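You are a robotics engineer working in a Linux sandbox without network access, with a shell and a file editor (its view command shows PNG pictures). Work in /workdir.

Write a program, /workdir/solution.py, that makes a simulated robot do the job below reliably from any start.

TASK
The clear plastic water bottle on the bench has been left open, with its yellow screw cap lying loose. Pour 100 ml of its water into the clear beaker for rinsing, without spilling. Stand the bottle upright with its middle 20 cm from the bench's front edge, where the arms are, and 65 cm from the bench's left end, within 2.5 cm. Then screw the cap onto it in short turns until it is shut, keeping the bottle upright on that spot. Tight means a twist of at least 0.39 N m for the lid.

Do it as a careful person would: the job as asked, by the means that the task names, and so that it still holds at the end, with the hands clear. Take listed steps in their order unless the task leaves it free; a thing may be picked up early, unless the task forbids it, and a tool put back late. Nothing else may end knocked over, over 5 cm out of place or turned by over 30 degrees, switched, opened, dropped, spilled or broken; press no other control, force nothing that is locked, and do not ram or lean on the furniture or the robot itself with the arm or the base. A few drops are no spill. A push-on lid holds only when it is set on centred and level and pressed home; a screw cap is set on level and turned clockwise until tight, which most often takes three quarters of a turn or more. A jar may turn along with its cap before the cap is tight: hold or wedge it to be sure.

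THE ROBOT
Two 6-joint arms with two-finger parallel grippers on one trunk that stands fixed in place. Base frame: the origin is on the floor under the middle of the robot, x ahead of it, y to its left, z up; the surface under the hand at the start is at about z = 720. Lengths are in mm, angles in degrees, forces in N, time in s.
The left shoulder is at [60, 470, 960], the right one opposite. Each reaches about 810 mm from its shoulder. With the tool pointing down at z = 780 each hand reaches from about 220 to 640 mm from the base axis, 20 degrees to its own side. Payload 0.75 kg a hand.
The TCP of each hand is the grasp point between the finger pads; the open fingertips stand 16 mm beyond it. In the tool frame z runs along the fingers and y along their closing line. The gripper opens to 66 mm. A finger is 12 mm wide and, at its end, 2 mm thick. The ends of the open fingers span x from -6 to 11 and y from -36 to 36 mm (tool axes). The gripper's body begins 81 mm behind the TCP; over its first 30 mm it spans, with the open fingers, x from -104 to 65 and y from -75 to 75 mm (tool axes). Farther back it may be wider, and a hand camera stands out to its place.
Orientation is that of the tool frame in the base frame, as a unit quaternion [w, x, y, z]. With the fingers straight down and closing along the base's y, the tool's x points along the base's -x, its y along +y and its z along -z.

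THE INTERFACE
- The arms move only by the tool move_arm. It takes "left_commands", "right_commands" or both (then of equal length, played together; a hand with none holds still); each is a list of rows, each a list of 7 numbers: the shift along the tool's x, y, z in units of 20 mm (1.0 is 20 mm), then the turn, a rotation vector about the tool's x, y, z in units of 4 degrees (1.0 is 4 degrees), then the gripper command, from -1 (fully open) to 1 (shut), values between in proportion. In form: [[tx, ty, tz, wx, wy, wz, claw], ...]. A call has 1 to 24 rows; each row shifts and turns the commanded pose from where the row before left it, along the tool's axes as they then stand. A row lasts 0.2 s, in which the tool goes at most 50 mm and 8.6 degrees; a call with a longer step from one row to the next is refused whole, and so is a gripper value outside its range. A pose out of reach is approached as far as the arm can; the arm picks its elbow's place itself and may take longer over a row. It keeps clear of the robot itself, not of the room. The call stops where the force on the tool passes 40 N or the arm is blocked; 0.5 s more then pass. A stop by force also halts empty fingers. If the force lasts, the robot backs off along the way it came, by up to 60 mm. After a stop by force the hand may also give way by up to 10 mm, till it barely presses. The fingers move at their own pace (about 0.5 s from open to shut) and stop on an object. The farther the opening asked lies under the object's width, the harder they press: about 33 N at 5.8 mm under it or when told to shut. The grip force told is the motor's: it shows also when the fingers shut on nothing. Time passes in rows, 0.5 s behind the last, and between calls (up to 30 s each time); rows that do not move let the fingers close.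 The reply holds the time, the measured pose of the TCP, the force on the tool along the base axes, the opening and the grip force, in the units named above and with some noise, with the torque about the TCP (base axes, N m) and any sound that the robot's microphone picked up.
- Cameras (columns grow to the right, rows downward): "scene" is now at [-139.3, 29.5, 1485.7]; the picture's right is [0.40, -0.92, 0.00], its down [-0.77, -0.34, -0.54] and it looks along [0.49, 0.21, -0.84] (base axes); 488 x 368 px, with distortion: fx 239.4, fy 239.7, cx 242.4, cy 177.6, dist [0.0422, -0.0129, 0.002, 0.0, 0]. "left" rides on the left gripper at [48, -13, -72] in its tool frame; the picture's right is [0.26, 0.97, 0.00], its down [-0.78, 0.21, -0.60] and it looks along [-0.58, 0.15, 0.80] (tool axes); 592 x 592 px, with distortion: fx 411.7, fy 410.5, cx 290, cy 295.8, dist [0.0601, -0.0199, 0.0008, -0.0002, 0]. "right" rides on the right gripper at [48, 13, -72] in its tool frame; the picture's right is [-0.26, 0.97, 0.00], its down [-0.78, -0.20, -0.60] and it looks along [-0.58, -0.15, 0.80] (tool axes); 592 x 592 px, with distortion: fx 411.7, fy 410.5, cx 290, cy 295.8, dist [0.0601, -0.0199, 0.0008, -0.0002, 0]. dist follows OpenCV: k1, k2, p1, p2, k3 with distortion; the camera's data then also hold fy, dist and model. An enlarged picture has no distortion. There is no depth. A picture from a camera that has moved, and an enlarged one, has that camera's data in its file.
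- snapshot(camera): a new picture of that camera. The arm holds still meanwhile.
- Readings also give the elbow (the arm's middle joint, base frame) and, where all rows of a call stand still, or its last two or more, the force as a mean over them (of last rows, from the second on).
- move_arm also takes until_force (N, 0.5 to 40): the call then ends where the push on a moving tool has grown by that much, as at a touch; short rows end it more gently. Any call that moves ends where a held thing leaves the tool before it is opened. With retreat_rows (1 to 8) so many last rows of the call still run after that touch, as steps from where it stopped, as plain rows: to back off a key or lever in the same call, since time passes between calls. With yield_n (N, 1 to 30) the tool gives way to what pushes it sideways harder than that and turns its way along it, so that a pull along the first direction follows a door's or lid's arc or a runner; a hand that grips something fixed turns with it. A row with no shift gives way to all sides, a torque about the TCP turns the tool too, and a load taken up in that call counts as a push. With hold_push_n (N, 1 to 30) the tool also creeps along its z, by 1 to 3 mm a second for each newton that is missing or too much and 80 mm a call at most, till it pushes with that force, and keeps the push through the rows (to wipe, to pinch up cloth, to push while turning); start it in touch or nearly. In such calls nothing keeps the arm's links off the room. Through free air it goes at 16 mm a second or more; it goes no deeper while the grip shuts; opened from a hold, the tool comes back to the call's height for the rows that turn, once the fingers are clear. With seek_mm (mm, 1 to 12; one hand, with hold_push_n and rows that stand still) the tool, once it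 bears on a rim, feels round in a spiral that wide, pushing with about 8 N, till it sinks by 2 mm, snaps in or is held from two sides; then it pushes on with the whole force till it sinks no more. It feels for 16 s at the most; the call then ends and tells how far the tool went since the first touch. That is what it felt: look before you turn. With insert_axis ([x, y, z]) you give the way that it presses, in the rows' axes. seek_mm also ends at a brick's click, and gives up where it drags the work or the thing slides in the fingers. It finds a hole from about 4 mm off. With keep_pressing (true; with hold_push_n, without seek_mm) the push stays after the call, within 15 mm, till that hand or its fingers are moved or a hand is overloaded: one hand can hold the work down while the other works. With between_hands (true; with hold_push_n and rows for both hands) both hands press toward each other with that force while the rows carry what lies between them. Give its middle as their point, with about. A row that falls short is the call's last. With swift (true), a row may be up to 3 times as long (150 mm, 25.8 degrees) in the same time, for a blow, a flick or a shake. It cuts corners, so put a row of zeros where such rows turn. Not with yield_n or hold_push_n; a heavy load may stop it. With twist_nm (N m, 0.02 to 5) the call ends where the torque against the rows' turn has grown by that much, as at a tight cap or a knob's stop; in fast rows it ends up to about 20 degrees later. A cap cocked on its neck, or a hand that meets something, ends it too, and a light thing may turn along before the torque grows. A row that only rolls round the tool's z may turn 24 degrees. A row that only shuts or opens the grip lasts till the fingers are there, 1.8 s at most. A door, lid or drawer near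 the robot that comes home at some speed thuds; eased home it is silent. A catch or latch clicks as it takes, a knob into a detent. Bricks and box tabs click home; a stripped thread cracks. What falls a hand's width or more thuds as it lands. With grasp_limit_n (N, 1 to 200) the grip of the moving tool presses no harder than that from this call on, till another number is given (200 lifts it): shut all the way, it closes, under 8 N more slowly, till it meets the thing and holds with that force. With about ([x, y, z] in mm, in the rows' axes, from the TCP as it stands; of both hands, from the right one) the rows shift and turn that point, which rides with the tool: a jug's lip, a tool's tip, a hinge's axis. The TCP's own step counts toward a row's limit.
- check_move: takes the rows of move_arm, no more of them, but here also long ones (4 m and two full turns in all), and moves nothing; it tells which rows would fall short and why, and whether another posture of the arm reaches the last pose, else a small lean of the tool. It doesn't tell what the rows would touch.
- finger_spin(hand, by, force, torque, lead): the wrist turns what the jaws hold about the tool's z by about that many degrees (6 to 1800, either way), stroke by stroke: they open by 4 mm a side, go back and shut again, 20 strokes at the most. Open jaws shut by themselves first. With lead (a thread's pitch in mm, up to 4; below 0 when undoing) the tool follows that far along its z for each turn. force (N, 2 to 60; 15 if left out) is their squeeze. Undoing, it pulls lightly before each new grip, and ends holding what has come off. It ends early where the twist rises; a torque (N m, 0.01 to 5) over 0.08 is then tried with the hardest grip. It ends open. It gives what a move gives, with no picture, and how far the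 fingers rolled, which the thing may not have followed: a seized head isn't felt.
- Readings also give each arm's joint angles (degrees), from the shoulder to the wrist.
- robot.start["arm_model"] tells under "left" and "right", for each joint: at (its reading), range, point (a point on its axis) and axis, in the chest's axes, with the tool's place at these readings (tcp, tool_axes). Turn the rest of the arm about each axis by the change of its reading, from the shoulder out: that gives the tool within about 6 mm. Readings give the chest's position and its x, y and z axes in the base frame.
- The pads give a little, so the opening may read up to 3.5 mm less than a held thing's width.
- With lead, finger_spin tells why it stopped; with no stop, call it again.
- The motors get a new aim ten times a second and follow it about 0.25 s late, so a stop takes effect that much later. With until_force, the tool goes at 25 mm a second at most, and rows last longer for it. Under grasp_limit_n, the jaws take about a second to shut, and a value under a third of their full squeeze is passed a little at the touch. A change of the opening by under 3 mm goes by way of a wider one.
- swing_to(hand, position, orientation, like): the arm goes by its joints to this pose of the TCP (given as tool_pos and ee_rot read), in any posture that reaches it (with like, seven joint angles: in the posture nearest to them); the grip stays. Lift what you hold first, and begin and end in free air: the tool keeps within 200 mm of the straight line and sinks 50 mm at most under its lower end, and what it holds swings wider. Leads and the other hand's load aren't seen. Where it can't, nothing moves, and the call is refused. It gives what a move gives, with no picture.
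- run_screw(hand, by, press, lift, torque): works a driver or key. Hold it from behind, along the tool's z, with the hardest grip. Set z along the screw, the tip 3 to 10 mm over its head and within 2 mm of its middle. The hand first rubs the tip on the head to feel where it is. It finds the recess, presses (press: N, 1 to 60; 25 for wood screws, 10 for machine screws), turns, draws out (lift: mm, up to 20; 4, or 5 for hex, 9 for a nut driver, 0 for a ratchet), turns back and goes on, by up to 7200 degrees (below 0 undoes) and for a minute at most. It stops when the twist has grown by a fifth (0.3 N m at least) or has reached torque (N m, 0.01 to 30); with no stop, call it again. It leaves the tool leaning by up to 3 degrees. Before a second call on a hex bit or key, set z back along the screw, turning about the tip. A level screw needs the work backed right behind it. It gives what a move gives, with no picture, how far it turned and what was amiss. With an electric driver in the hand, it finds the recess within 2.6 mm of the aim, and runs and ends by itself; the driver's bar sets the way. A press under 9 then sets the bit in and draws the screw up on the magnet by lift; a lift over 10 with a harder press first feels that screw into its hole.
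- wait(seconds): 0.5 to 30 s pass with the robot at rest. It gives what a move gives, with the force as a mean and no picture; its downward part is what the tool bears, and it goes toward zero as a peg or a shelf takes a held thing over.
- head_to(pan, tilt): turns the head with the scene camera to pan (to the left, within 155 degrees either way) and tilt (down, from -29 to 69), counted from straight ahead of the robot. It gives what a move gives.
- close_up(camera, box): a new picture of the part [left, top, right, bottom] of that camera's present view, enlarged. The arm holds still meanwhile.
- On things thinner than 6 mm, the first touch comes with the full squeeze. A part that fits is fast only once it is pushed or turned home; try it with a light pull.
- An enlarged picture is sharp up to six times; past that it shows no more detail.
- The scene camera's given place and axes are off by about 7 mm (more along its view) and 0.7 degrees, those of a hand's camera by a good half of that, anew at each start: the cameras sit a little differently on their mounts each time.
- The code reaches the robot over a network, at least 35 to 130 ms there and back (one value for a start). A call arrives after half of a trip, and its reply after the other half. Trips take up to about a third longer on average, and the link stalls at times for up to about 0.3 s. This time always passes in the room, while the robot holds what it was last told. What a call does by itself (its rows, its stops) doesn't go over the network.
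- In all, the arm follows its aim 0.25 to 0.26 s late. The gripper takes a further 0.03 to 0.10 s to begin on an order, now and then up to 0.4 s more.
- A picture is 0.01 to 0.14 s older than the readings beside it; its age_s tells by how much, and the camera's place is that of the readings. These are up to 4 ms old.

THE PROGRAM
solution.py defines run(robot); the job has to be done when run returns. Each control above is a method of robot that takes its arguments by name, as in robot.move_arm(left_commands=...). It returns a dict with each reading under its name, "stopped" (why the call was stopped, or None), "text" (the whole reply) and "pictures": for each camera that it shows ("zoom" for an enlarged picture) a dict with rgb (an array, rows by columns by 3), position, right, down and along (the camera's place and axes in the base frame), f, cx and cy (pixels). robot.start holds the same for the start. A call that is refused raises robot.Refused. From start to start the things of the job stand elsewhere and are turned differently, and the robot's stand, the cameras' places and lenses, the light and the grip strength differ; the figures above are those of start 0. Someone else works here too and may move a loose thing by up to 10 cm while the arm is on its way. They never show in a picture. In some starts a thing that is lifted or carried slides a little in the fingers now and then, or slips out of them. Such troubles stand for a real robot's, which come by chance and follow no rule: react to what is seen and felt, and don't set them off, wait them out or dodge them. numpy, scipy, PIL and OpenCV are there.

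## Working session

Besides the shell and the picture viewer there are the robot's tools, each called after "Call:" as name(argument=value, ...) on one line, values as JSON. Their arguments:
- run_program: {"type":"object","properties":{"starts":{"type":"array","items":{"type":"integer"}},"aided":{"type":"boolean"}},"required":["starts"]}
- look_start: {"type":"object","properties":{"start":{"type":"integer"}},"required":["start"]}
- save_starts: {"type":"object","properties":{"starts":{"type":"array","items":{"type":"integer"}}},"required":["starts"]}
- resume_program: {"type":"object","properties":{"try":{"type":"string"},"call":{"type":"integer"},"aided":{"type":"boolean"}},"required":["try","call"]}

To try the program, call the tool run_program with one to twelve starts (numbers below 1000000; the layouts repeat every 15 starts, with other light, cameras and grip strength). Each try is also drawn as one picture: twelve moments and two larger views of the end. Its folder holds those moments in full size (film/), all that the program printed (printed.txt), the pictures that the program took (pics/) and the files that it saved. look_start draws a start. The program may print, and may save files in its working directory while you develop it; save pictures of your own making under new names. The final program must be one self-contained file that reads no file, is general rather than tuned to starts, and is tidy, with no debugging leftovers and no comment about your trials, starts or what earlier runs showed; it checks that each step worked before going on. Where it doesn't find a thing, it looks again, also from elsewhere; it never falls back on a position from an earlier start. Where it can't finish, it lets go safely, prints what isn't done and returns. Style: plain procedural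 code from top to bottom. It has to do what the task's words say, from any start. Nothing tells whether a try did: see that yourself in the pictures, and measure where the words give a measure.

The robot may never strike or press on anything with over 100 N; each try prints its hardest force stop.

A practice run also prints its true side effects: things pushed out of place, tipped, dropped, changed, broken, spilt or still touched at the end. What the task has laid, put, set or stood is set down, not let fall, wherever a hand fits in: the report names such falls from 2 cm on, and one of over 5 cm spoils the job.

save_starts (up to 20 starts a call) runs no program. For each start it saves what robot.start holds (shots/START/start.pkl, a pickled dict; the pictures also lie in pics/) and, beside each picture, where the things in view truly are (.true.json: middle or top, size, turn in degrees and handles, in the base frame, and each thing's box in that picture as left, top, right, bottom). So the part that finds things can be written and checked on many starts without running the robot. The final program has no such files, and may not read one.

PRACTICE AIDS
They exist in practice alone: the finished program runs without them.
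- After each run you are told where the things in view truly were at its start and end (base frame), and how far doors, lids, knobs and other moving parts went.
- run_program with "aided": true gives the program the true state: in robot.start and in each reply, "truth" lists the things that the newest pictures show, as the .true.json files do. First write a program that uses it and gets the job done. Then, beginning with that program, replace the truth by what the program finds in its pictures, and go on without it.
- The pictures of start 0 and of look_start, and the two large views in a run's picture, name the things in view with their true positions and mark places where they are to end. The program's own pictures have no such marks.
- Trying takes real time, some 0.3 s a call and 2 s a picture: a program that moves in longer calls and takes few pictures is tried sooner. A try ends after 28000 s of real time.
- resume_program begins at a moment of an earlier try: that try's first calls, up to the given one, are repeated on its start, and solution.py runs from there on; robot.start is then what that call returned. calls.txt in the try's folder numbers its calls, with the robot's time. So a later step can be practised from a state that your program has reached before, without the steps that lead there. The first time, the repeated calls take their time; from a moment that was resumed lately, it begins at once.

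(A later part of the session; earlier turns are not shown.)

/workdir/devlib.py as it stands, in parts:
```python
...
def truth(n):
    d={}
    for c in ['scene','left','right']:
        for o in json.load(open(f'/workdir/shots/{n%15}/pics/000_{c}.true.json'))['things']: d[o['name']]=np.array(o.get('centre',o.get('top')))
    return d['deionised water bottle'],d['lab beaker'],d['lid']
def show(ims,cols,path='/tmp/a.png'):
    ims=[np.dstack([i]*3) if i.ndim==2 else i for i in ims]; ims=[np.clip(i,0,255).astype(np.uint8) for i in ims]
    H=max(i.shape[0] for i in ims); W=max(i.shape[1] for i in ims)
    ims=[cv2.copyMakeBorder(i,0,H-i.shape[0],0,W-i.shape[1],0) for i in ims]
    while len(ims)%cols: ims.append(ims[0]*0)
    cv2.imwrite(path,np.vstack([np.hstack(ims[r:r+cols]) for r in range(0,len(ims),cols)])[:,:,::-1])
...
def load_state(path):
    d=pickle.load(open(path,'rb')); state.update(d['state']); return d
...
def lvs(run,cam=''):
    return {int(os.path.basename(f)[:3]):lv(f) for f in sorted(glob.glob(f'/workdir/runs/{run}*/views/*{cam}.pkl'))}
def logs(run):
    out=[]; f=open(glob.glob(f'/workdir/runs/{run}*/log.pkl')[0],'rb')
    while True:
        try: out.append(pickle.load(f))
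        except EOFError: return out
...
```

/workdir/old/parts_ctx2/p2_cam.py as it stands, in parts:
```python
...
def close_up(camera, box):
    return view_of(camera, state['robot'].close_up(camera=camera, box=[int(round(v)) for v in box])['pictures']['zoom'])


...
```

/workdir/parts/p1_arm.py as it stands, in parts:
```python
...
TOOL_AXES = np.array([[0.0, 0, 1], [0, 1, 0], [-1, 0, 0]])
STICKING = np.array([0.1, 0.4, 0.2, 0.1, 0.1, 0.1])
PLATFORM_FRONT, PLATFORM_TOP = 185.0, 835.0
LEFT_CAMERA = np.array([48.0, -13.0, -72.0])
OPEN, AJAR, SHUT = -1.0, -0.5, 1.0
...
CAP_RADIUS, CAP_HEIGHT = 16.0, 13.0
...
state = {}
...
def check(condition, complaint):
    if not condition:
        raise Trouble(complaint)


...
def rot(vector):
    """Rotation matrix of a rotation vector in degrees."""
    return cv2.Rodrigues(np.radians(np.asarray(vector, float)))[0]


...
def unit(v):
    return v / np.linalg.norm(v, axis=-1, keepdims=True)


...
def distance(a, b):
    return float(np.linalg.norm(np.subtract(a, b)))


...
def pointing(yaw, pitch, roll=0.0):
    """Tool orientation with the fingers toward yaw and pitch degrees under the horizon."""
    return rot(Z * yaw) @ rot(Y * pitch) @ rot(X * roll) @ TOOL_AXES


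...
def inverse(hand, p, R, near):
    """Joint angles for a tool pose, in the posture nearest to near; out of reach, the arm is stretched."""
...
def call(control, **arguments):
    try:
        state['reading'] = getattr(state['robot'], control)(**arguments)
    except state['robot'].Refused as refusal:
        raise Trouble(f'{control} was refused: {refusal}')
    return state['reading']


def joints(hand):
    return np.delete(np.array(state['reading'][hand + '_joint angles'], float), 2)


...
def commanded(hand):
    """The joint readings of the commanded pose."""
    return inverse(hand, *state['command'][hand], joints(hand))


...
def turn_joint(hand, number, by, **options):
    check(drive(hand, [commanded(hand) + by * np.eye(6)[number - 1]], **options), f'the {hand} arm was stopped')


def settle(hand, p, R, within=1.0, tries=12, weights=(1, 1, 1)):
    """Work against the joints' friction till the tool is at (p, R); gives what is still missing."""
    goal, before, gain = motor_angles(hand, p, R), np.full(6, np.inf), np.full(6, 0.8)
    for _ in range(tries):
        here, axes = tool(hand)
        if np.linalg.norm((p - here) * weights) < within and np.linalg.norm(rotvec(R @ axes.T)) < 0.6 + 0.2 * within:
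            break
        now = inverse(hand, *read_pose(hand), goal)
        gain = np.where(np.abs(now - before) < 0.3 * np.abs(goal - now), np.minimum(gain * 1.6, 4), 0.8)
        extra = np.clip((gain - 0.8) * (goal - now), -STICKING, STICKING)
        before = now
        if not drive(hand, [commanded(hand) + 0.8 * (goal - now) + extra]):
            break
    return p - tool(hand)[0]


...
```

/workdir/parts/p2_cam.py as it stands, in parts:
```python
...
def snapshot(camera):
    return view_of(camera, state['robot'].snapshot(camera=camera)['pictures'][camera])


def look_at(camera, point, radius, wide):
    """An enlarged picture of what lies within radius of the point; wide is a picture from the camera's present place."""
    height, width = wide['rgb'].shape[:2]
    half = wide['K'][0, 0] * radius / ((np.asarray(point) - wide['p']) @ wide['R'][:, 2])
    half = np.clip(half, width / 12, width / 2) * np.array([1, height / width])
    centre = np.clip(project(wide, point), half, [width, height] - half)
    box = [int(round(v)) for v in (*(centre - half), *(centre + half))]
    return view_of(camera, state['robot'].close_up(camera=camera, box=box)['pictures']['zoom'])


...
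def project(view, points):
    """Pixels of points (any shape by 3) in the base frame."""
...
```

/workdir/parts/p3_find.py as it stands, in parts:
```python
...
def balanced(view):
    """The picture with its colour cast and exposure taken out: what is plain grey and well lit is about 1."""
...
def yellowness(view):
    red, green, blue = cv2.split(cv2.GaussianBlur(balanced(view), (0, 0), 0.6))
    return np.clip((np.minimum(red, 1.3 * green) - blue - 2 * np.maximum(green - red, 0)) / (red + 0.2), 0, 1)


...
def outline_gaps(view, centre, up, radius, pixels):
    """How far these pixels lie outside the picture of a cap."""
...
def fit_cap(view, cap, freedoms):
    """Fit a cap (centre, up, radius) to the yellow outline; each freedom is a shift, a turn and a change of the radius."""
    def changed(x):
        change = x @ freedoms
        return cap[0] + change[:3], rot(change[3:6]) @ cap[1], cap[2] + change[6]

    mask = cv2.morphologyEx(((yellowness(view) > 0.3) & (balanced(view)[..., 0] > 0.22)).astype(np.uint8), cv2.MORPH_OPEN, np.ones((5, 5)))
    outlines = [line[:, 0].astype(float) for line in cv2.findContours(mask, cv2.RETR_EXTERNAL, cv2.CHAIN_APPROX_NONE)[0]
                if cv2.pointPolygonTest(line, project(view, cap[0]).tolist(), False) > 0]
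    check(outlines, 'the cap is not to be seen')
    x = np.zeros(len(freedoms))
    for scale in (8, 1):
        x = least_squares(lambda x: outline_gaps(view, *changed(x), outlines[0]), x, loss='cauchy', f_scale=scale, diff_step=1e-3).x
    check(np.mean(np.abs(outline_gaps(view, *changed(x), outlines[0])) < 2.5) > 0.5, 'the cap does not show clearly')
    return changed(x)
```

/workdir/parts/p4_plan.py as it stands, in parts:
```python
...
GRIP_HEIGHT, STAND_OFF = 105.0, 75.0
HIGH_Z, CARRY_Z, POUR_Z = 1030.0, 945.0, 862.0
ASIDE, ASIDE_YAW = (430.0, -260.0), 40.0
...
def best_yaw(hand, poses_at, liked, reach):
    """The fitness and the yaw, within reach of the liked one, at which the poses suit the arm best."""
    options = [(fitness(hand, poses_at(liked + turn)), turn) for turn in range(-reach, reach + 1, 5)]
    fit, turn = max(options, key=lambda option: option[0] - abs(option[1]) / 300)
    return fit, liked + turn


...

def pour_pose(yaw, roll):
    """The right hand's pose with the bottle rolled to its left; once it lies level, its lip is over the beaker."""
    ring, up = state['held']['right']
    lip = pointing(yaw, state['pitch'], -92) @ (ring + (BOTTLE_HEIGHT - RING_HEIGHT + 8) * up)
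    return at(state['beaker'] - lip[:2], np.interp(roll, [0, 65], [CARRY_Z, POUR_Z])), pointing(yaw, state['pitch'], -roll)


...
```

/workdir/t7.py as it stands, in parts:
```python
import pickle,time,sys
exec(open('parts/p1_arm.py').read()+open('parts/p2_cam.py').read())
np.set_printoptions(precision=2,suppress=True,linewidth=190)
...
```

View /tmp/a.png

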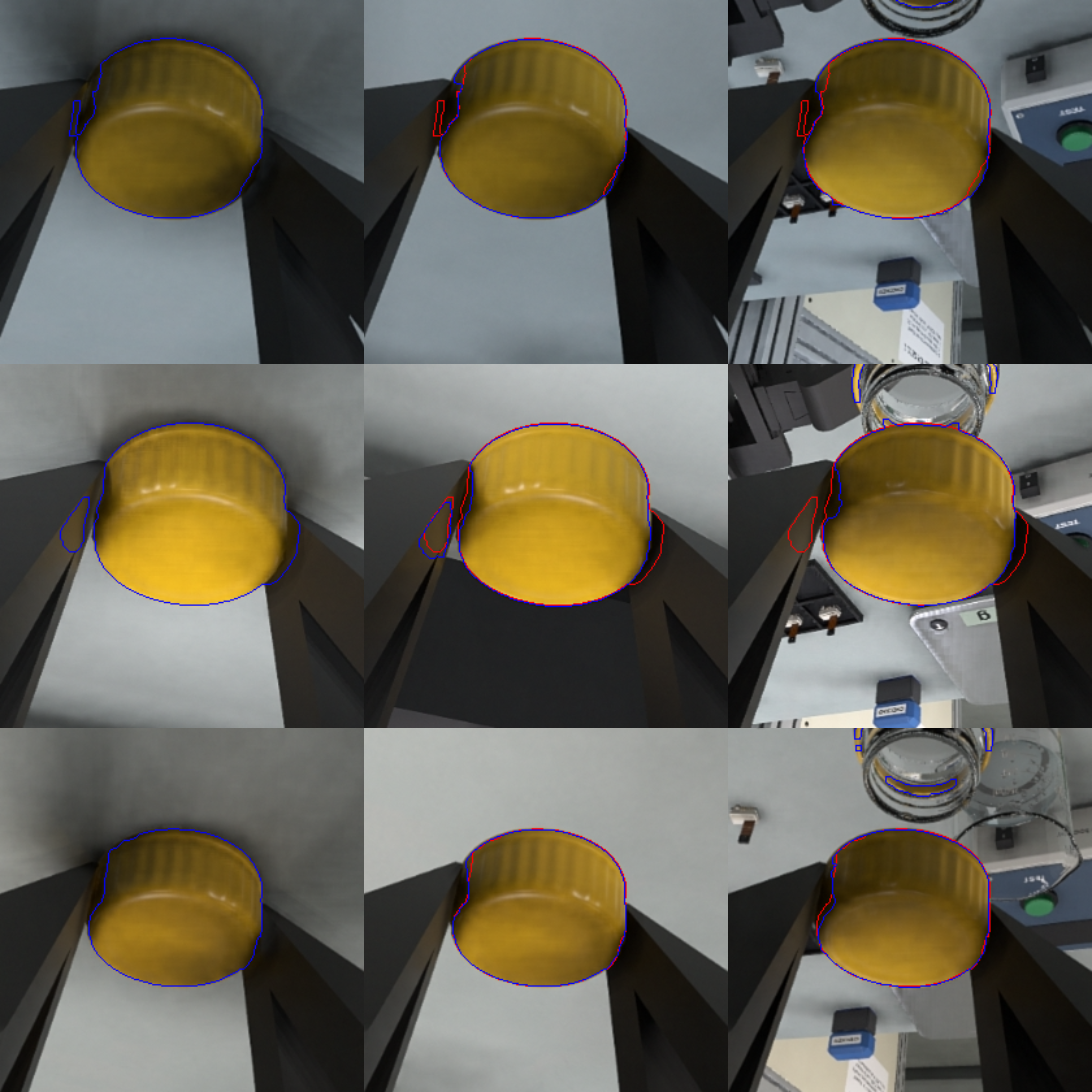

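```bash
cd /workdir && cat > t39.py <<'E'
from devlib import *
import re
for run in ['016_start%d'%s for s in (15,17,20)]+['017_start%d'%s for s in range(21,27)]:
    V=lvs(run,'left'); f='runs/%s/notes.txt'%run
    if not os.path.exists(f): f='runs/%s/printed.txt'%run
    ts=[float(l.split()[0]) for l in open(f) if 'cap in hand' in l or 'cap lifted' in l or 'cap over neck' in l]
    out=[]
    for i,t in enumerate(ts):
        v=min(V.values(),key=lambda v:abs(v['t']-t)); p,R=v['tools']['left']; w=dict(v,p=R.T@(v['p']-p),R=R.T@v['R'])
        if i==0:
            c0=fit_cap(w,(np.array([3.,0,(726.5-p[2]-3*R[2,0])/R[2,2]]),R.T@Z,16.),np.array([[*R[0],0,0,0,0],[*R[1],0,0,0,0],[0]*6+[1]])); out.append('%s r%.1f'%(c0[0],c0[2]))
        c=fit_cap(w,c0,np.array([[*c0[1],0,0,0,0],np.eye(7)[4]]))
        out.append('dz %.2f tilt %.1f'%((c[0]-c0[0])@c0[1],np.degrees(np.cross(c0[1],c[1])[1])))
    print(run,*out,sep=' | ')
E
python t39.py
```

```text
016_start15 | [ 3.02  0.79 12.52] r14.9 | dz 0.00 tilt 1.3 | dz 0.57 tilt 2.5 | dz 0.44 tilt 1.3
016_start17 | [ 3.86 -0.89 11.74] r14.5 | dz 0.02 tilt 0.5 | dz 0.29 tilt 1.3 | dz -1.87 tilt -4.7
016_start20 | [ 2.85  0.3  11.98] r14.9 | dz 0.02 tilt 0.6 | dz 0.72 tilt 0.6 | dz 2.69 tilt 6.1
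017_start21 | [ 3.08 -0.73 11.78] r14.5 | dz 0.01 tilt 0.5 | dz 0.89 tilt 1.7 | dz -1.99 tilt 1.8
017_start22 | [ 4.12  1.24 11.81] r14.4 | dz 0.02 tilt 0.9 | dz 0.09 tilt 0.8 | dz 0.35 tilt 2.4
017_start23 | [ 4.07 -0.   13.08] r15.3 | dz 0.00 tilt 0.1 | dz 0.30 tilt 1.4 | dz 0.05 tilt 1.3
017_start24 | [ 3.91  0.56 11.6 ] r15.2 | dz 0.04 tilt 0.9 | dz 1.26 tilt 1.4 | dz 0.03 tilt -0.8
017_start25 | [ 3.07  1.48 11.87] r14.8 | dz -0.00 tilt 0.6 | dz -0.01 tilt 0.8 | dz -0.08 tilt 1.4
017_start26 | [ 3.65  0.17 12.49] r15.0 | dz 0.01 tilt 0.4 | dz -0.24 tilt 1.3 | dz -0.32 tilt 1.3
```

```bash
cd /workdir && cat > t38.py <<'E'
from devlib import *
ims=[]
for run in ('016_start17','016_start20','017_start21'):
    V=lvs(run,'left'); f='runs/%s/notes.txt'%run
    if not os.path.exists(f): f='runs/%s/printed.txt'%run
    ts=[float(l.split()[0]) for l in open(f) if 'cap in hand' in l or 'cap over neck' in l]
    outs=[]
    for t in (ts[0],ts[-1]):
        v=min(V.values(),key=lambda v:abs(v['t']-t))
        mask = cv2.morphologyEx(((yellowness(v) > 0.3) & (balanced(v)[..., 0] > 0.22)).astype(np.uint8), cv2.MORPH_OPEN, np.ones((5, 5)))
        outs.append(cv2.findContours(mask, cv2.RETR_EXTERNAL, cv2.CHAIN_APPROX_NONE)[0])
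    im=v['rgb'].copy(); cv2.drawContours(im,outs[0],-1,(255,0,0),1); cv2.drawContours(im,outs[-1],-1,(0,0,255),1)
    ims.append(cv2.resize(im[40:330,190:410],None,fx=1.6,fy=1.6))
show(ims,3)
E
python t38.py
```

```text
(no output)
```

View /tmp/a.png

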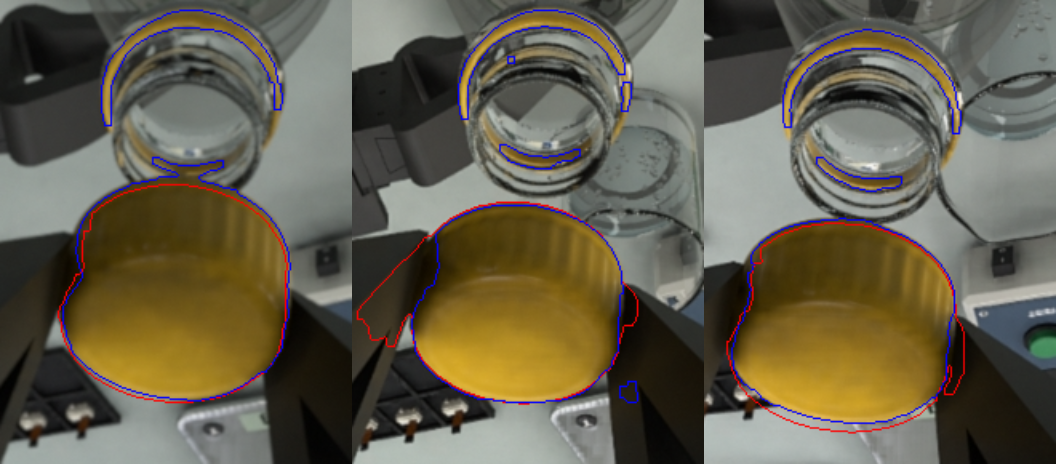

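```bash
cd /workdir && cat > t39.py <<'E'
from devlib import *
def fit_cap(view, cap, freedoms, share):
    def changed(x):
        change = x @ freedoms
        return cap[0] + change[:3], rot(change[3:6]) @ cap[1], cap[2] + change[6]
    mask = cv2.morphologyEx(((yellowness(view) > 0.3) & (balanced(view)[..., 0] > 0.22)).astype(np.uint8), cv2.MORPH_OPEN, np.ones((5, 5)))
    outlines = [line[:, 0].astype(float) for line in cv2.findContours(mask, cv2.RETR_EXTERNAL, cv2.CHAIN_APPROX_NONE)[0]
                if cv2.pointPolygonTest(line, project(view, cap[0]).tolist(), False) > 0]
    middle, side = project(view, [cap[0], cap[0] + CAP_RADIUS * Y])
    px=outlines[0]; px=px[np.abs((px-middle)@(side-middle))<share*distance(side,middle)**2]
    x = np.zeros(len(freedoms))
    for scale in (8, 1):
        x = least_squares(lambda x: outline_gaps(view, *changed(x), px), x, loss='cauchy', f_scale=scale, jac=lambda x:np.array([(outline_gaps(view,*changed(x+d),px)-outline_gaps(view,*changed(x-d),px))/0.2 for d in 0.1*np.eye(len(x))]).T).x
    return changed(x)
for share in (2,0.75,0.55):
 print(share)
 for run in ['016_start%d'%s for s in (15,17,20)]+['017_start%d'%s for s in range(21,27)]:
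    V=lvs(run,'left'); f='runs/%s/notes.txt'%run
    if not os.path.exists(f): f='runs/%s/printed.txt'%run
    ts=[float(l.split()[0]) for l in open(f) if 'cap in hand' in l or 'cap lifted' in l or 'cap over neck' in l]
    out=[]
    for i,t in enumerate(ts):
        v=min(V.values(),key=lambda v:abs(v['t']-t)); p,R=v['tools']['left']; w=dict(v,p=R.T@(v['p']-p),R=R.T@v['R'])
        if i==0:
            c0=fit_cap(w,(np.array([3.,0,(726.5-p[2]-3*R[2,0])/R[2,2]]),R.T@Z,16.),np.array([[*R[0],0,0,0,0],[*R[1],0,0,0,0],[0]*6+[1]]),share); out.append('%s r%.1f'%(c0[0],c0[2]))
        c=fit_cap(w,c0,np.array([[*c0[1],0,0,0,0],np.eye(7)[4]]),share)
        out.append('%5.2f %4.1f'%((c[0]-c0[0])@c0[1],np.degrees(np.cross(c0[1],c[1])[1])))
    print(run[-2:],*out,sep=' | ')
E
python t39.py
```

```text
2
15 | [ 3.02  0.79 12.52] r14.9 |  0.00  1.3 |  0.57  2.5 |  0.44  1.3
17 | [ 3.86 -0.89 11.74] r14.5 |  0.02  0.5 |  0.29  1.3 | -1.87 -4.7
20 | [ 2.85  0.3  11.98] r14.9 |  0.02  0.6 |  0.72  0.6 |  2.69  6.1
21 | [ 3.08 -0.73 11.78] r14.5 |  0.01  0.5 |  0.89  1.7 | -1.99  1.8
22 | [ 4.12  1.24 11.81] r14.4 |  0.02  0.9 |  0.09  0.8 |  0.35  2.4
23 | [ 4.07 -0.   13.08] r15.3 |  0.00  0.1 |  0.30  1.4 |  0.05  1.3
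24 | [ 3.91  0.56 11.6 ] r15.2 |  0.04  0.9 |  1.26  1.4 |  0.03 -0.8
25 | [ 3.07  1.48 11.87] r14.8 | -0.00  0.6 | -0.01  0.8 | -0.08  1.4
26 | [ 3.65  0.17 12.49] r15.0 |  0.01  0.4 | -0.24  1.3 | -0.32  1.3
0.75
15 | [ 3.09  0.48 12.49] r14.7 |  0.00  0.2 |  0.57  1.6 |  0.47  0.2
17 | [ 3.85 -0.95 11.74] r14.4 |  0.01  0.2 |  0.27  0.9 | -1.99 -5.9
20 | [ 2.82  0.29 11.99] r14.8 |  0.00  0.1 |  0.70  0.2 |  2.65  5.5
21 | [ 3.08 -0.87 11.78] r14.5 |  0.01  0.1 |  0.89  1.2 | -1.98  1.4
22 | [ 4.11  1.12 11.81] r14.3 | -0.00  0.2 |  0.11  0.3 |  0.31  1.6
23 | [ 4.01 -0.32 13.1 ] r15.3 | -0.00 -0.0 |  0.33  1.4 |  0.09  1.2
24 | [ 3.89  0.52 11.61] r15.1 |  0.00  0.1 |  1.22  0.9 |  0.07 -0.9
25 | [ 3.06  1.28 11.87] r14.7 | -0.01  0.1 |  0.01  0.3 | -0.07  1.1
26 | [ 3.64  0.15 12.5 ] r14.9 | -0.00  0.1 | -0.26  0.8 | -0.33  0.7
0.55
15 | [ 3.07  0.48 12.5 ] r14.7 | -0.01  0.1 |  0.57  1.6 |  0.49  0.2
17 | [ 3.83 -0.94 11.75] r14.4 |  0.01  0.0 |  0.27  0.8 | -2.10 -6.3
20 | [ 2.79  0.27 12.  ] r14.8 |  0.00 -0.0 |  0.69  0.1 |  2.63  5.2
21 | [ 3.06 -0.85 11.78] r14.5 |  0.01  0.0 |  0.89  1.2 | -2.00  1.4
22 | [ 4.1   1.13 11.82] r14.3 | -0.01  0.1 |  0.09  0.1 |  0.31  1.7
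23 | [ 3.98 -0.39 13.11] r15.4 |  0.00  0.0 |  0.34  1.3 |  0.09  1.3
24 | [ 3.86  0.55 11.62] r15.1 | -0.00  0.0 |  1.20  0.9 |  0.06 -0.9
25 | [ 3.04  1.24 11.88] r14.7 | -0.01  0.0 |  0.02  0.3 | -0.07  1.2
26 | [ 3.61  0.16 12.51] r14.9 |  0.00  0.0 | -0.25  0.8 | -0.35  0.7
```

```bash
cd /workdir && python - <<'E'
s=open('t39.py').read()
s=s.replace("for share in (2,0.75,0.55):","for share in (2,0.7):").replace("        if i==0:\n","        if i==0: w0=w\n        dp=w['p']-w0['p']; w.update(p=w0['p'],R=w0['R'])\n        if i==0:\n").replace("out.append('%5.2f %4.1f'%(","out.append('cam %.1f: %5.2f %4.1f'%(np.linalg.norm(dp),")
open('t39.py','w').write(s)
E
python t39.py; grep -n "snapshot" runs/017_start22/calls.txt | head -3; grep -rn "snapshot" old/*/*.py lib0.py | head -5
```

```text
2
15 | [ 3.02  0.79 12.52] r14.9 | cam 0.0:  0.00  1.3 | cam 0.2:  0.17  2.3 | cam 0.8:  0.22  1.5
17 | [ 3.86 -0.89 11.74] r14.5 | cam 0.0:  0.02  0.5 | cam 0.3:  0.06  1.2 | cam 0.5: -1.13 -3.2
20 | [ 2.85  0.3  11.98] r14.9 | cam 0.0:  0.02  0.6 | cam 0.4:  0.36  0.2 | cam 2.3:  0.37  2.0
21 | [ 3.08 -0.73 11.78] r14.5 | cam 0.0:  0.01  0.5 | cam 0.5:  0.13  1.4 | cam 1.0: -1.06  3.8
22 | [ 4.12  1.24 11.81] r14.4 | cam 0.0:  0.02  0.9 | cam 0.7:  0.11  1.6 | cam 0.9:  0.20  1.2
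23 | [ 4.07 -0.   13.08] r15.3 | cam 0.0:  0.00  0.1 | cam 0.3:  0.14  0.9 | cam 0.2:  0.16  1.0
24 | [ 3.91  0.56 11.6 ] r15.2 | cam 0.0:  0.04  0.9 | cam 0.8:  0.27  0.7 | cam 1.7:  0.11  1.7
25 | [ 3.07  1.48 11.87] r14.8 | cam 0.0: -0.00  0.6 | cam 0.5:  0.06  1.1 | cam 0.9:  0.12  1.0
26 | [ 3.65  0.17 12.49] r15.0 | cam 0.0:  0.01  0.4 | cam 0.3:  0.11  1.7 | cam 0.5:  0.15  1.5
0.7
15 | [ 3.08  0.49 12.5 ] r14.7 | cam 0.0: -0.00  0.2 | cam 0.2:  0.18  1.4 | cam 0.8:  0.26  0.3
17 | [ 3.85 -0.94 11.74] r14.4 | cam 0.0:  0.01  0.1 | cam 0.3:  0.06  0.8 | cam 0.5: -1.21 -4.1
20 | [ 2.81  0.29 11.99] r14.8 | cam 0.0:  0.00  0.1 | cam 0.4:  0.34 -0.4 | cam 2.3:  0.35  1.4
21 | [ 3.08 -0.87 11.78] r14.5 | cam 0.0:  0.01  0.1 | cam 0.5:  0.13  0.9 | cam 1.0: -1.04  3.4
22 | [ 4.11  1.13 11.81] r14.3 | cam 0.0: -0.01  0.2 | cam 0.7:  0.10  1.0 | cam 0.9:  0.19  0.6
23 | [ 4.01 -0.34 13.1 ] r15.3 | cam 0.0: -0.00 -0.0 | cam 0.3:  0.15  1.0 | cam 0.2:  0.18  1.0
24 | [ 3.88  0.52 11.61] r15.1 | cam 0.0:  0.00  0.1 | cam 0.8:  0.25  0.1 | cam 1.7:  0.12  1.1
25 | [ 3.06  1.32 11.87] r14.7 | cam 0.0: -0.02  0.1 | cam 0.5:  0.05  0.7 | cam 0.9:  0.11  0.5
26 | [ 3.63  0.15 12.5 ] r14.9 | cam 0.0:  0.00  0.1 | cam 0.3:  0.10  1.2 | cam 0.5:  0.17  1.2
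4:4 7.0 s snapshot
10:10 9.7 s snapshot
12:12 11.9 s snapshot
old/parts_ctx2/p2_cam.py:20:def snapshot(camera):
old/parts_ctx2/p2_cam.py:21:    return view_of(camera, state['robot'].snapshot(camera=camera)['pictures'][camera])
old/parts_ctx2/p3_survey.py:19:    views = [snapshot('scene')]
old/parts_ctx2/p3_survey.py:26:            views.append(snapshot(hand))
old/parts_ctx2/p6_job.py:21:    place, score = locate([snapshot('right')], 'bottle', place, 30, 0.3); print(place, score)
```

```bash
cd /workdir; for s in 21 25 26; do echo == $s; grep "stroke\|back" runs/017_start$s/notes.txt | tr -s ' ' | cut -c1-100 | paste - - | sed 's/\[[0-9. -]*\]$//' ; done; for s in 21 22 23 24 25 26; do grep wind runs/017_start$s/notes.txt | awk '{printf "%s/%s ",$3,$4}'; grep -c stroke runs/017_start$s/notes.txt; done
```

```text
== 21
 409.0 back [ 2.61 -1.06 2.46] [ 0.67 -0.3 1.37]	 414.3 stroke 0 True 0.66 0.00 [ 2.59 0.14 -1.81] 
 419.6 back [ 0.52 2.69 -11.92] [0.95 0.07 1.58]	 425.0 stroke 1 True 0.35 -0.05 [ 0.36 1.93 -1.09] 
 432.9 back [ 0.01 -0.78 3.6 ] [-0.82 0.81 0.36]	 438.3 stroke 2 True 0.20 -0.03 [ 1.55 -0.09 -1.92] 
 443.6 back [ -1.74 4.04 -16.1 ] [ 0.17 -0.02 1.37]	 448.9 stroke 3 True 0.70 0.02 [0.45 0.46 0.04] 
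 456.0 back [-0.05 -2.21 6.84] [ 0.29 0.06 -0.48]	 461.2 stroke 4 True 0.47 0.01 [ 1.19 0.43 -0.7 ] 
 471.8 back [ -2.5 4.21 -13.38] [ 0.57 0.62 -2.44]	 477.5 stroke 5 True 1.22 0.06 [1.78 0.09 1.94] 
 483.6 back [ -2.02 1.98 -11.02] [-0.62 -0.22 -2.51]	 488.8 stroke 6 True 0.83 0.17 [0.76 0.78 3.68] 
 494.9 back [ 1.83 -0.43 9.33] [-0.35 0.21 -2.95]	 500.0 stroke 7 False 21.47 -0.06 [ 4. -1.44 1.62] 
== 25
 432.8 back [ 3.55 -1.79 2.83] [-0.54 -0.58 -1.12]	 437.6 stroke 0 True 0.69 0.06 [ 1.1 -0.99 1.02] 
 441.8 back [ 0.15 0.1 -3.64] [-0.46 -0.41 2.42]	 446.7 stroke 1 True 0.58 -0.04 [ 0.48 -0.28 -2.95] 
 450.1 back [-0.32 0.63 -1.82] [ 0.27 -0.58 1.81]	 455.1 stroke 2 True 0.44 0.02 [ 0.1 -0.8 -1.56] 
 461.6 back [-0.62 1.32 -3.4 ] [-0.54 0.65 1.07]	 466.7 stroke 3 True 0.10 0.03 [-0.64 0.17 -2.75] 
 470.9 back [ 0.76 3.63 -2.56] [ 0.14 -0.92 -0.91]	 475.9 stroke 4 True 0.34 0.06 [ 0.89 -1.19 0.92] 
 480.1 back [-0.27 0.94 -2.74] [-0.04 -0.19 -0.54]	 485.1 stroke 5 True 0.59 0.05 [ 0.7 -1.45 1.92] 
 488.6 back [ 0.79 -0.09 2.03] [-0.77 0.04 -2.02]	 493.6 stroke 6 True 0.23 0.01 [ 1.46 -1.7 3.31] 
 497.0 back [0.04 0.25 2.34] [-0.11 -0.27 -2.36]	 501.8 stroke 7 False 12.83 -0.13 [ 3.37 -1.6 2.75] 
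== 26
 371.8 back [ 1.29 0.7 -7.03] [-0.3 0.73 -0.43]	 376.9 stroke 0 True 0.28 0.05 [ 2.7 -2.13 -0.26] 
 382.0 back [ 1.97 1.45 -10.47] [-0.14 0.47 1.31]	 387.5 stroke 1 True 0.37 -0.03 [-1.35 2.03 -1.79] 
 397.1 back [-0.36 1.15 8.32] [-0.97 0.27 -6.08]	 402.5 stroke 2 True 0.90 0.09 [-1.3 -0.29 6.47] 
 407.6 back [-0.22 0.54 14.13] [ 0.78 0.86 -0.89]	 413.1 stroke 3 True 0.50 0.02 [ 1.23 -2.78 0.62] 
 423.0 back [ 1.17 0.28 -7.77] [-1.72 -0.69 2.96]	 427.9 stroke 4 True 0.13 -0.04 [ 1.45 -0.74 -4.77] 
 437.5 back [ 0.49 2.72 -12.34] [-0.5 -0.05 -2.46]	 442.5 stroke 5 True 0.88 0.04 [ 2.39 -1.25 1.53] 
 449.4 back [ 2.03 3.24 -11.24] [-0.17 0.71 -2.18]	 454.4 stroke 6 True 1.25 0.20 [-1.32 0.66 2.04] 
 460.1 back [-0.03 1.62 7.4 ] [-0.11 1.12 0.38]	 464.8 stroke 7 False 25.39 -0.06 [ 2.62 -2.33 -0.93] 
0.09/-0.11 0.34/-0.41 0.62/-0.60 0.64/-0.66 8
0.33/-0.27 0.38/-0.24 0.36/-0.26 0.27/-0.24 0.29/-0.24 0.35/-0.31 0.40/-0.32 0.39/-0.40 0.38/-0.41 0.50/-0.37 7
0.17/-0.07 0.40/-0.35 0.57/-0.44 0.58/-0.47 0.60/-0.44 0.60/-0.64 0.62/-0.62 0.44/-0.41 0.57/-0.55 0.69/-0.53 8
0.12/-0.05 0.38/-0.36 0.52/-0.46 0.60/-0.50 0.57/-0.55 0.64/-0.62 8
0.05/0.01 0.41/-0.41 0.56/-0.46 0.58/-0.46 0.57/-0.48 0.60/-0.62 0.66/-0.62 8
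0.22/-0.20 0.48/-0.47 0.46/-0.45 0.51/-0.48 0.54/-0.53 0.60/-0.48 0.68/-0.59 8
```

```bash
cd /workdir && cat > t40.py <<'E'
from devlib import *
for run in ['016_start%d'%s for s in (15,17)]+['017_start%d'%s for s in range(21,27)]:
  for hand in ('left','right'):
    L=logs(run); up=[];down=[];prev=None; e=[]
    for l,n in zip(L,L[1:]):
        r=l['reading']; q=np.delete(np.array(r[hand+'_joint angles']),2); qc=inverse(hand,*n['cmd'][hand],q)
        p=r[hand+'_tool_pos']
        if prev is not None and r['t']>280 and hand+'_commands' in l['args'] and not r['stopped'] and (910<p[2]<990 and q[1]>25 and r['left_gripper_width']<60 if hand=='left' else p[2]<860 and abs(q[5])<60):
            if q[1]-prev[1]>0.15: down.append((qc-q)[1])
            if q[1]-prev[1]<-0.15: up.append((qc-q)[1])
            e.append((qc-q)[2]); q2=q[1]
        prev=q
    print(run[-2:],hand,'q2 %.0f'%q2,'down',np.percentile(down,[25,50,75]),'up',np.percentile(up,[25,50,75]) if up else '', 'elbow',np.percentile(e,[10,50,90]))
E
python t40.py
```

```text
15 left q2 25 down [0.38 0.4  0.49] up [-1.84 -1.46 -0.47] elbow [-0.45 -0.08  0.33]
15 right q2 39 down [-0.16 -0.02  0.16] up [-2.39 -2.35 -2.25] elbow [-0.89 -0.15  0.17]
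17 left q2 44 down [0.47 1.   1.2 ] up [-1.57 -1.24 -0.19] elbow [-1.35 -0.51  1.04]
17 right q2 39 down [-0.23 -0.13 -0.01] up [-3.22 -3.17 -2.42] elbow [-0.6   0.01  0.28]
21 left q2 25 down [-0.6 -0.6 -0.6] up  elbow [-0.5  -0.37  0.08]
21 right q2 45 down [-0.4  -0.31 -0.23] up [-2.02 -1.98 -1.95] elbow [-0.75 -0.13  0.46]
22 left q2 28 down [0.43 0.51 0.53] up [-1.17 -0.61  0.16] elbow [-0.62 -0.29  0.49]
22 right q2 41 down [-0.12 -0.02  0.03] up [-2.31 -2.27 -2.04] elbow [-1.06 -0.92 -0.2 ]
23 left q2 41 down [0.43 0.53 0.7 ] up [-0.62 -0.42  0.01] elbow [-0.68 -0.19  0.2 ]
23 right q2 43 down [-0.13 -0.08 -0.04] up [-2.78 -2.73 -2.67] elbow [-0.88 -0.41 -0.08]
24 left q2 27 down [0.2  0.4  0.57] up [-1.9  -1.72 -0.47] elbow [-0.09  0.43  0.9 ]
24 right q2 41 down [-0.46 -0.35 -0.29] up [-3.05 -2.98 -2.72] elbow [-0.64 -0.25  0.24]
25 left q2 40 down [-0.31 -0.23  0.25] up [0.04 1.09 1.27] elbow [-0.6  -0.11  1.07]
25 right q2 44 down [-0.55 -0.44 -0.38] up [-2.09 -2.01 -1.96] elbow [-0.02  0.41  0.74]
26 left q2 38 down [-0.1   0.4   0.77] up [-2.17 -1.93 -0.9 ] elbow [-0.29  0.17  0.58]
26 right q2 44 down [-0.4  -0.35 -0.21] up [-1.73 -1.65 -1.63] elbow [-0.55  0.05  0.35]
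```

```bash
cd /workdir && python - <<'E'
def sub(path, a, b):
    s=open(path).read(); assert s.count(a)==1,(path,a,s.count(a)); open(path,'w').write(s.replace(a,b))
p='parts/p1_arm.py'
sub(p,"STICKING = np.array([0.1, 0.4, 0.2, 0.1, 0.1, 0.1])\n","STICKING = np.array([0.1, 0.4, 0.2, 0.1, 0.1, 0.1])\nSHOULDER_SAG = {'left': 0.5, 'right': 1.4}\n")
sub(p,'''def settle(hand''','''def ease(hand, press=0.0):
    """Take the strain off the stuck shoulder, so that it does not creep; with press (degrees) it bears down lightly."""
    turn_joint(hand, 2, joints(hand)[1] - SHOULDER_SAG[hand] + press - commanded(hand)[1])


def settle(hand''')
p='parts/p2_cam.py'
sub(p,"state['robot'].snapshot(camera=camera)","call('snapshot', camera=camera)")
sub(p,"state['robot'].close_up(camera=camera, box=box)","call('close_up', camera=camera, box=box)")
p='parts/p3_find.py'
sub(p,'''    x = np.zeros(len(freedoms))
    for scale in (8, 1):
        x = least_squares(lambda x: outline_gaps(view, *changed(x), outlines[0]), x, loss='cauchy', f_scale=scale, diff_step=1e-3).x
    check(np.mean(np.abs(outline_gaps(view, *changed(x), outlines[0])) < 2.5) > 0.5, 'the cap does not show clearly')
''','''    middle, side = project(view, [cap[0], cap[0] + 0.7 * CAP_RADIUS * Y])
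    pixels = outlines[0][np.abs((outlines[0] - middle) @ unit(side - middle)) < distance(side, middle)]
    x = np.zeros(len(freedoms))
    for scale in (8, 1):
        x = least_squares(lambda x: outline_gaps(view, *changed(x), pixels), x, loss='cauchy', f_scale=scale, diff_step=1e-3).x
    check(np.mean(np.abs(outline_gaps(view, *changed(x), pixels)) < 3) > 0.5, 'the cap does not show clearly')
''')
sub(p,'"""Fit a cap (centre, up, radius) to the yellow outline; each freedom is a shift, a turn and a change of the radius."""','"""Fit a cap (centre, up, radius) to its outline between the fingers; each freedom is a shift, a turn and a change of the radius."""')
p='parts/p4_plan.py'
sub(p,"HIGH_Z, CARRY_Z, POUR_Z = 1030.0, 945.0, 862.0","HIGH_Z, CARRY_Z, POUR_Z = 1030.0, 1000.0, 862.0")
sub(p,'''def pour_pose(yaw, roll):''','''def pour_pose(yaw, pitch, roll):''')
sub(p,"lip = pointing(yaw, state['pitch'], -92)","lip = pointing(yaw, pitch, -92)")
sub(p,"pointing(yaw, state['pitch'], -roll)\n","""pointing(yaw, pitch, -roll)


def best_pour(pitch):
    return best_yaw('right', lambda yaw: [pour_pose(yaw, pitch, roll) for roll in (0, 65, 100)], 25, 60)
""")
E
cat > t41.py <<'E'
from devlib import *
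load_state('runs/017_start22/taken.pkl')
for y in (200,150,100,50,0,-50,-100):
    row=[]
    for x in (400,450,500,550,600,650,700):
        state['beaker']=np.array([x,y]); row.append('/'.join('%4.1f'%best_pour(p)[0] for p in (10,20,30)))
    print('%4d'%y,*row,sep='  ')
print([tuple(truth(n)[1][:2].astype(int).tolist()) for n in range(15)])
print([tuple(truth(n)[0][:2].astype(int).tolist()) for n in range(15)])
E
python t41.py
```

```text
 200   0.1/ 0.3/ 0.4  -0.2/-0.1/-0.1  -0.8/-0.7/-1.1  -1.5/-1.3/-1.1  -1.5/-1.3/-1.1  -1.5/-1.3/-1.1  -1.5/-1.3/-1.1
 150   0.6/ 0.9/ 1.0   0.4/ 0.6/ 0.7   0.0/ 0.2/ 0.2  -0.5/-0.4/-0.5  -1.5/-1.3/-1.1  -1.5/-1.3/-1.1  -1.5/-1.3/-1.1
 100   0.9/ 1.0/ 1.0   0.8/ 1.0/ 1.0   0.5/ 0.7/ 0.8   0.2/ 0.3/ 0.4  -0.4/-0.2/-0.3  -1.5/-1.3/-1.1  -1.5/-1.3/-1.1
  50   0.9/ 1.0/ 1.0   0.9/ 1.0/ 1.0   0.9/ 1.0/ 1.0   0.6/ 0.8/ 0.9   0.2/ 0.4/ 0.4  -0.4/-0.3/-0.3  -1.5/-1.3/-1.1
   0   0.9/ 1.0/ 1.0   0.9/ 1.0/ 1.0   0.9/ 1.0/ 1.0   0.9/ 1.0/ 1.0   0.6/ 0.8/ 0.9   0.1/ 0.3/ 0.4  -0.5/-0.4/-0.6
 -50   0.9/ 1.0/ 1.0   0.9/ 1.0/ 1.0   0.9/ 1.0/ 1.0   0.9/ 1.0/ 1.0   0.9/ 1.0/ 1.0   0.5/ 0.7/ 0.8  -0.0/ 0.1/ 0.2
-100   0.9/ 1.0/ 1.0   0.9/ 1.0/ 1.0   0.9/ 1.0/ 1.0   0.9/ 1.0/ 1.0   0.9/ 1.0/ 1.0   0.8/ 1.0/ 1.0   0.3/ 0.5/ 0.6
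[(441, 45), (474, 165), (514, 34), (562, 54), (371, 182), (496, -21), (496, 74), (439, 72), (477, 108), (472, 99), (569, 1), (586, -31), (534, -35), (504, 109), (429, 109)]
[(360, -56), (541, -96), (374, -198), (376, -47), (559, -48), (299, 16), (469, -29), (400, -70), (612, -98), (495, -102), (418, -8), (360, -58), (421, -207), (516, -88), (374, -192)]
```

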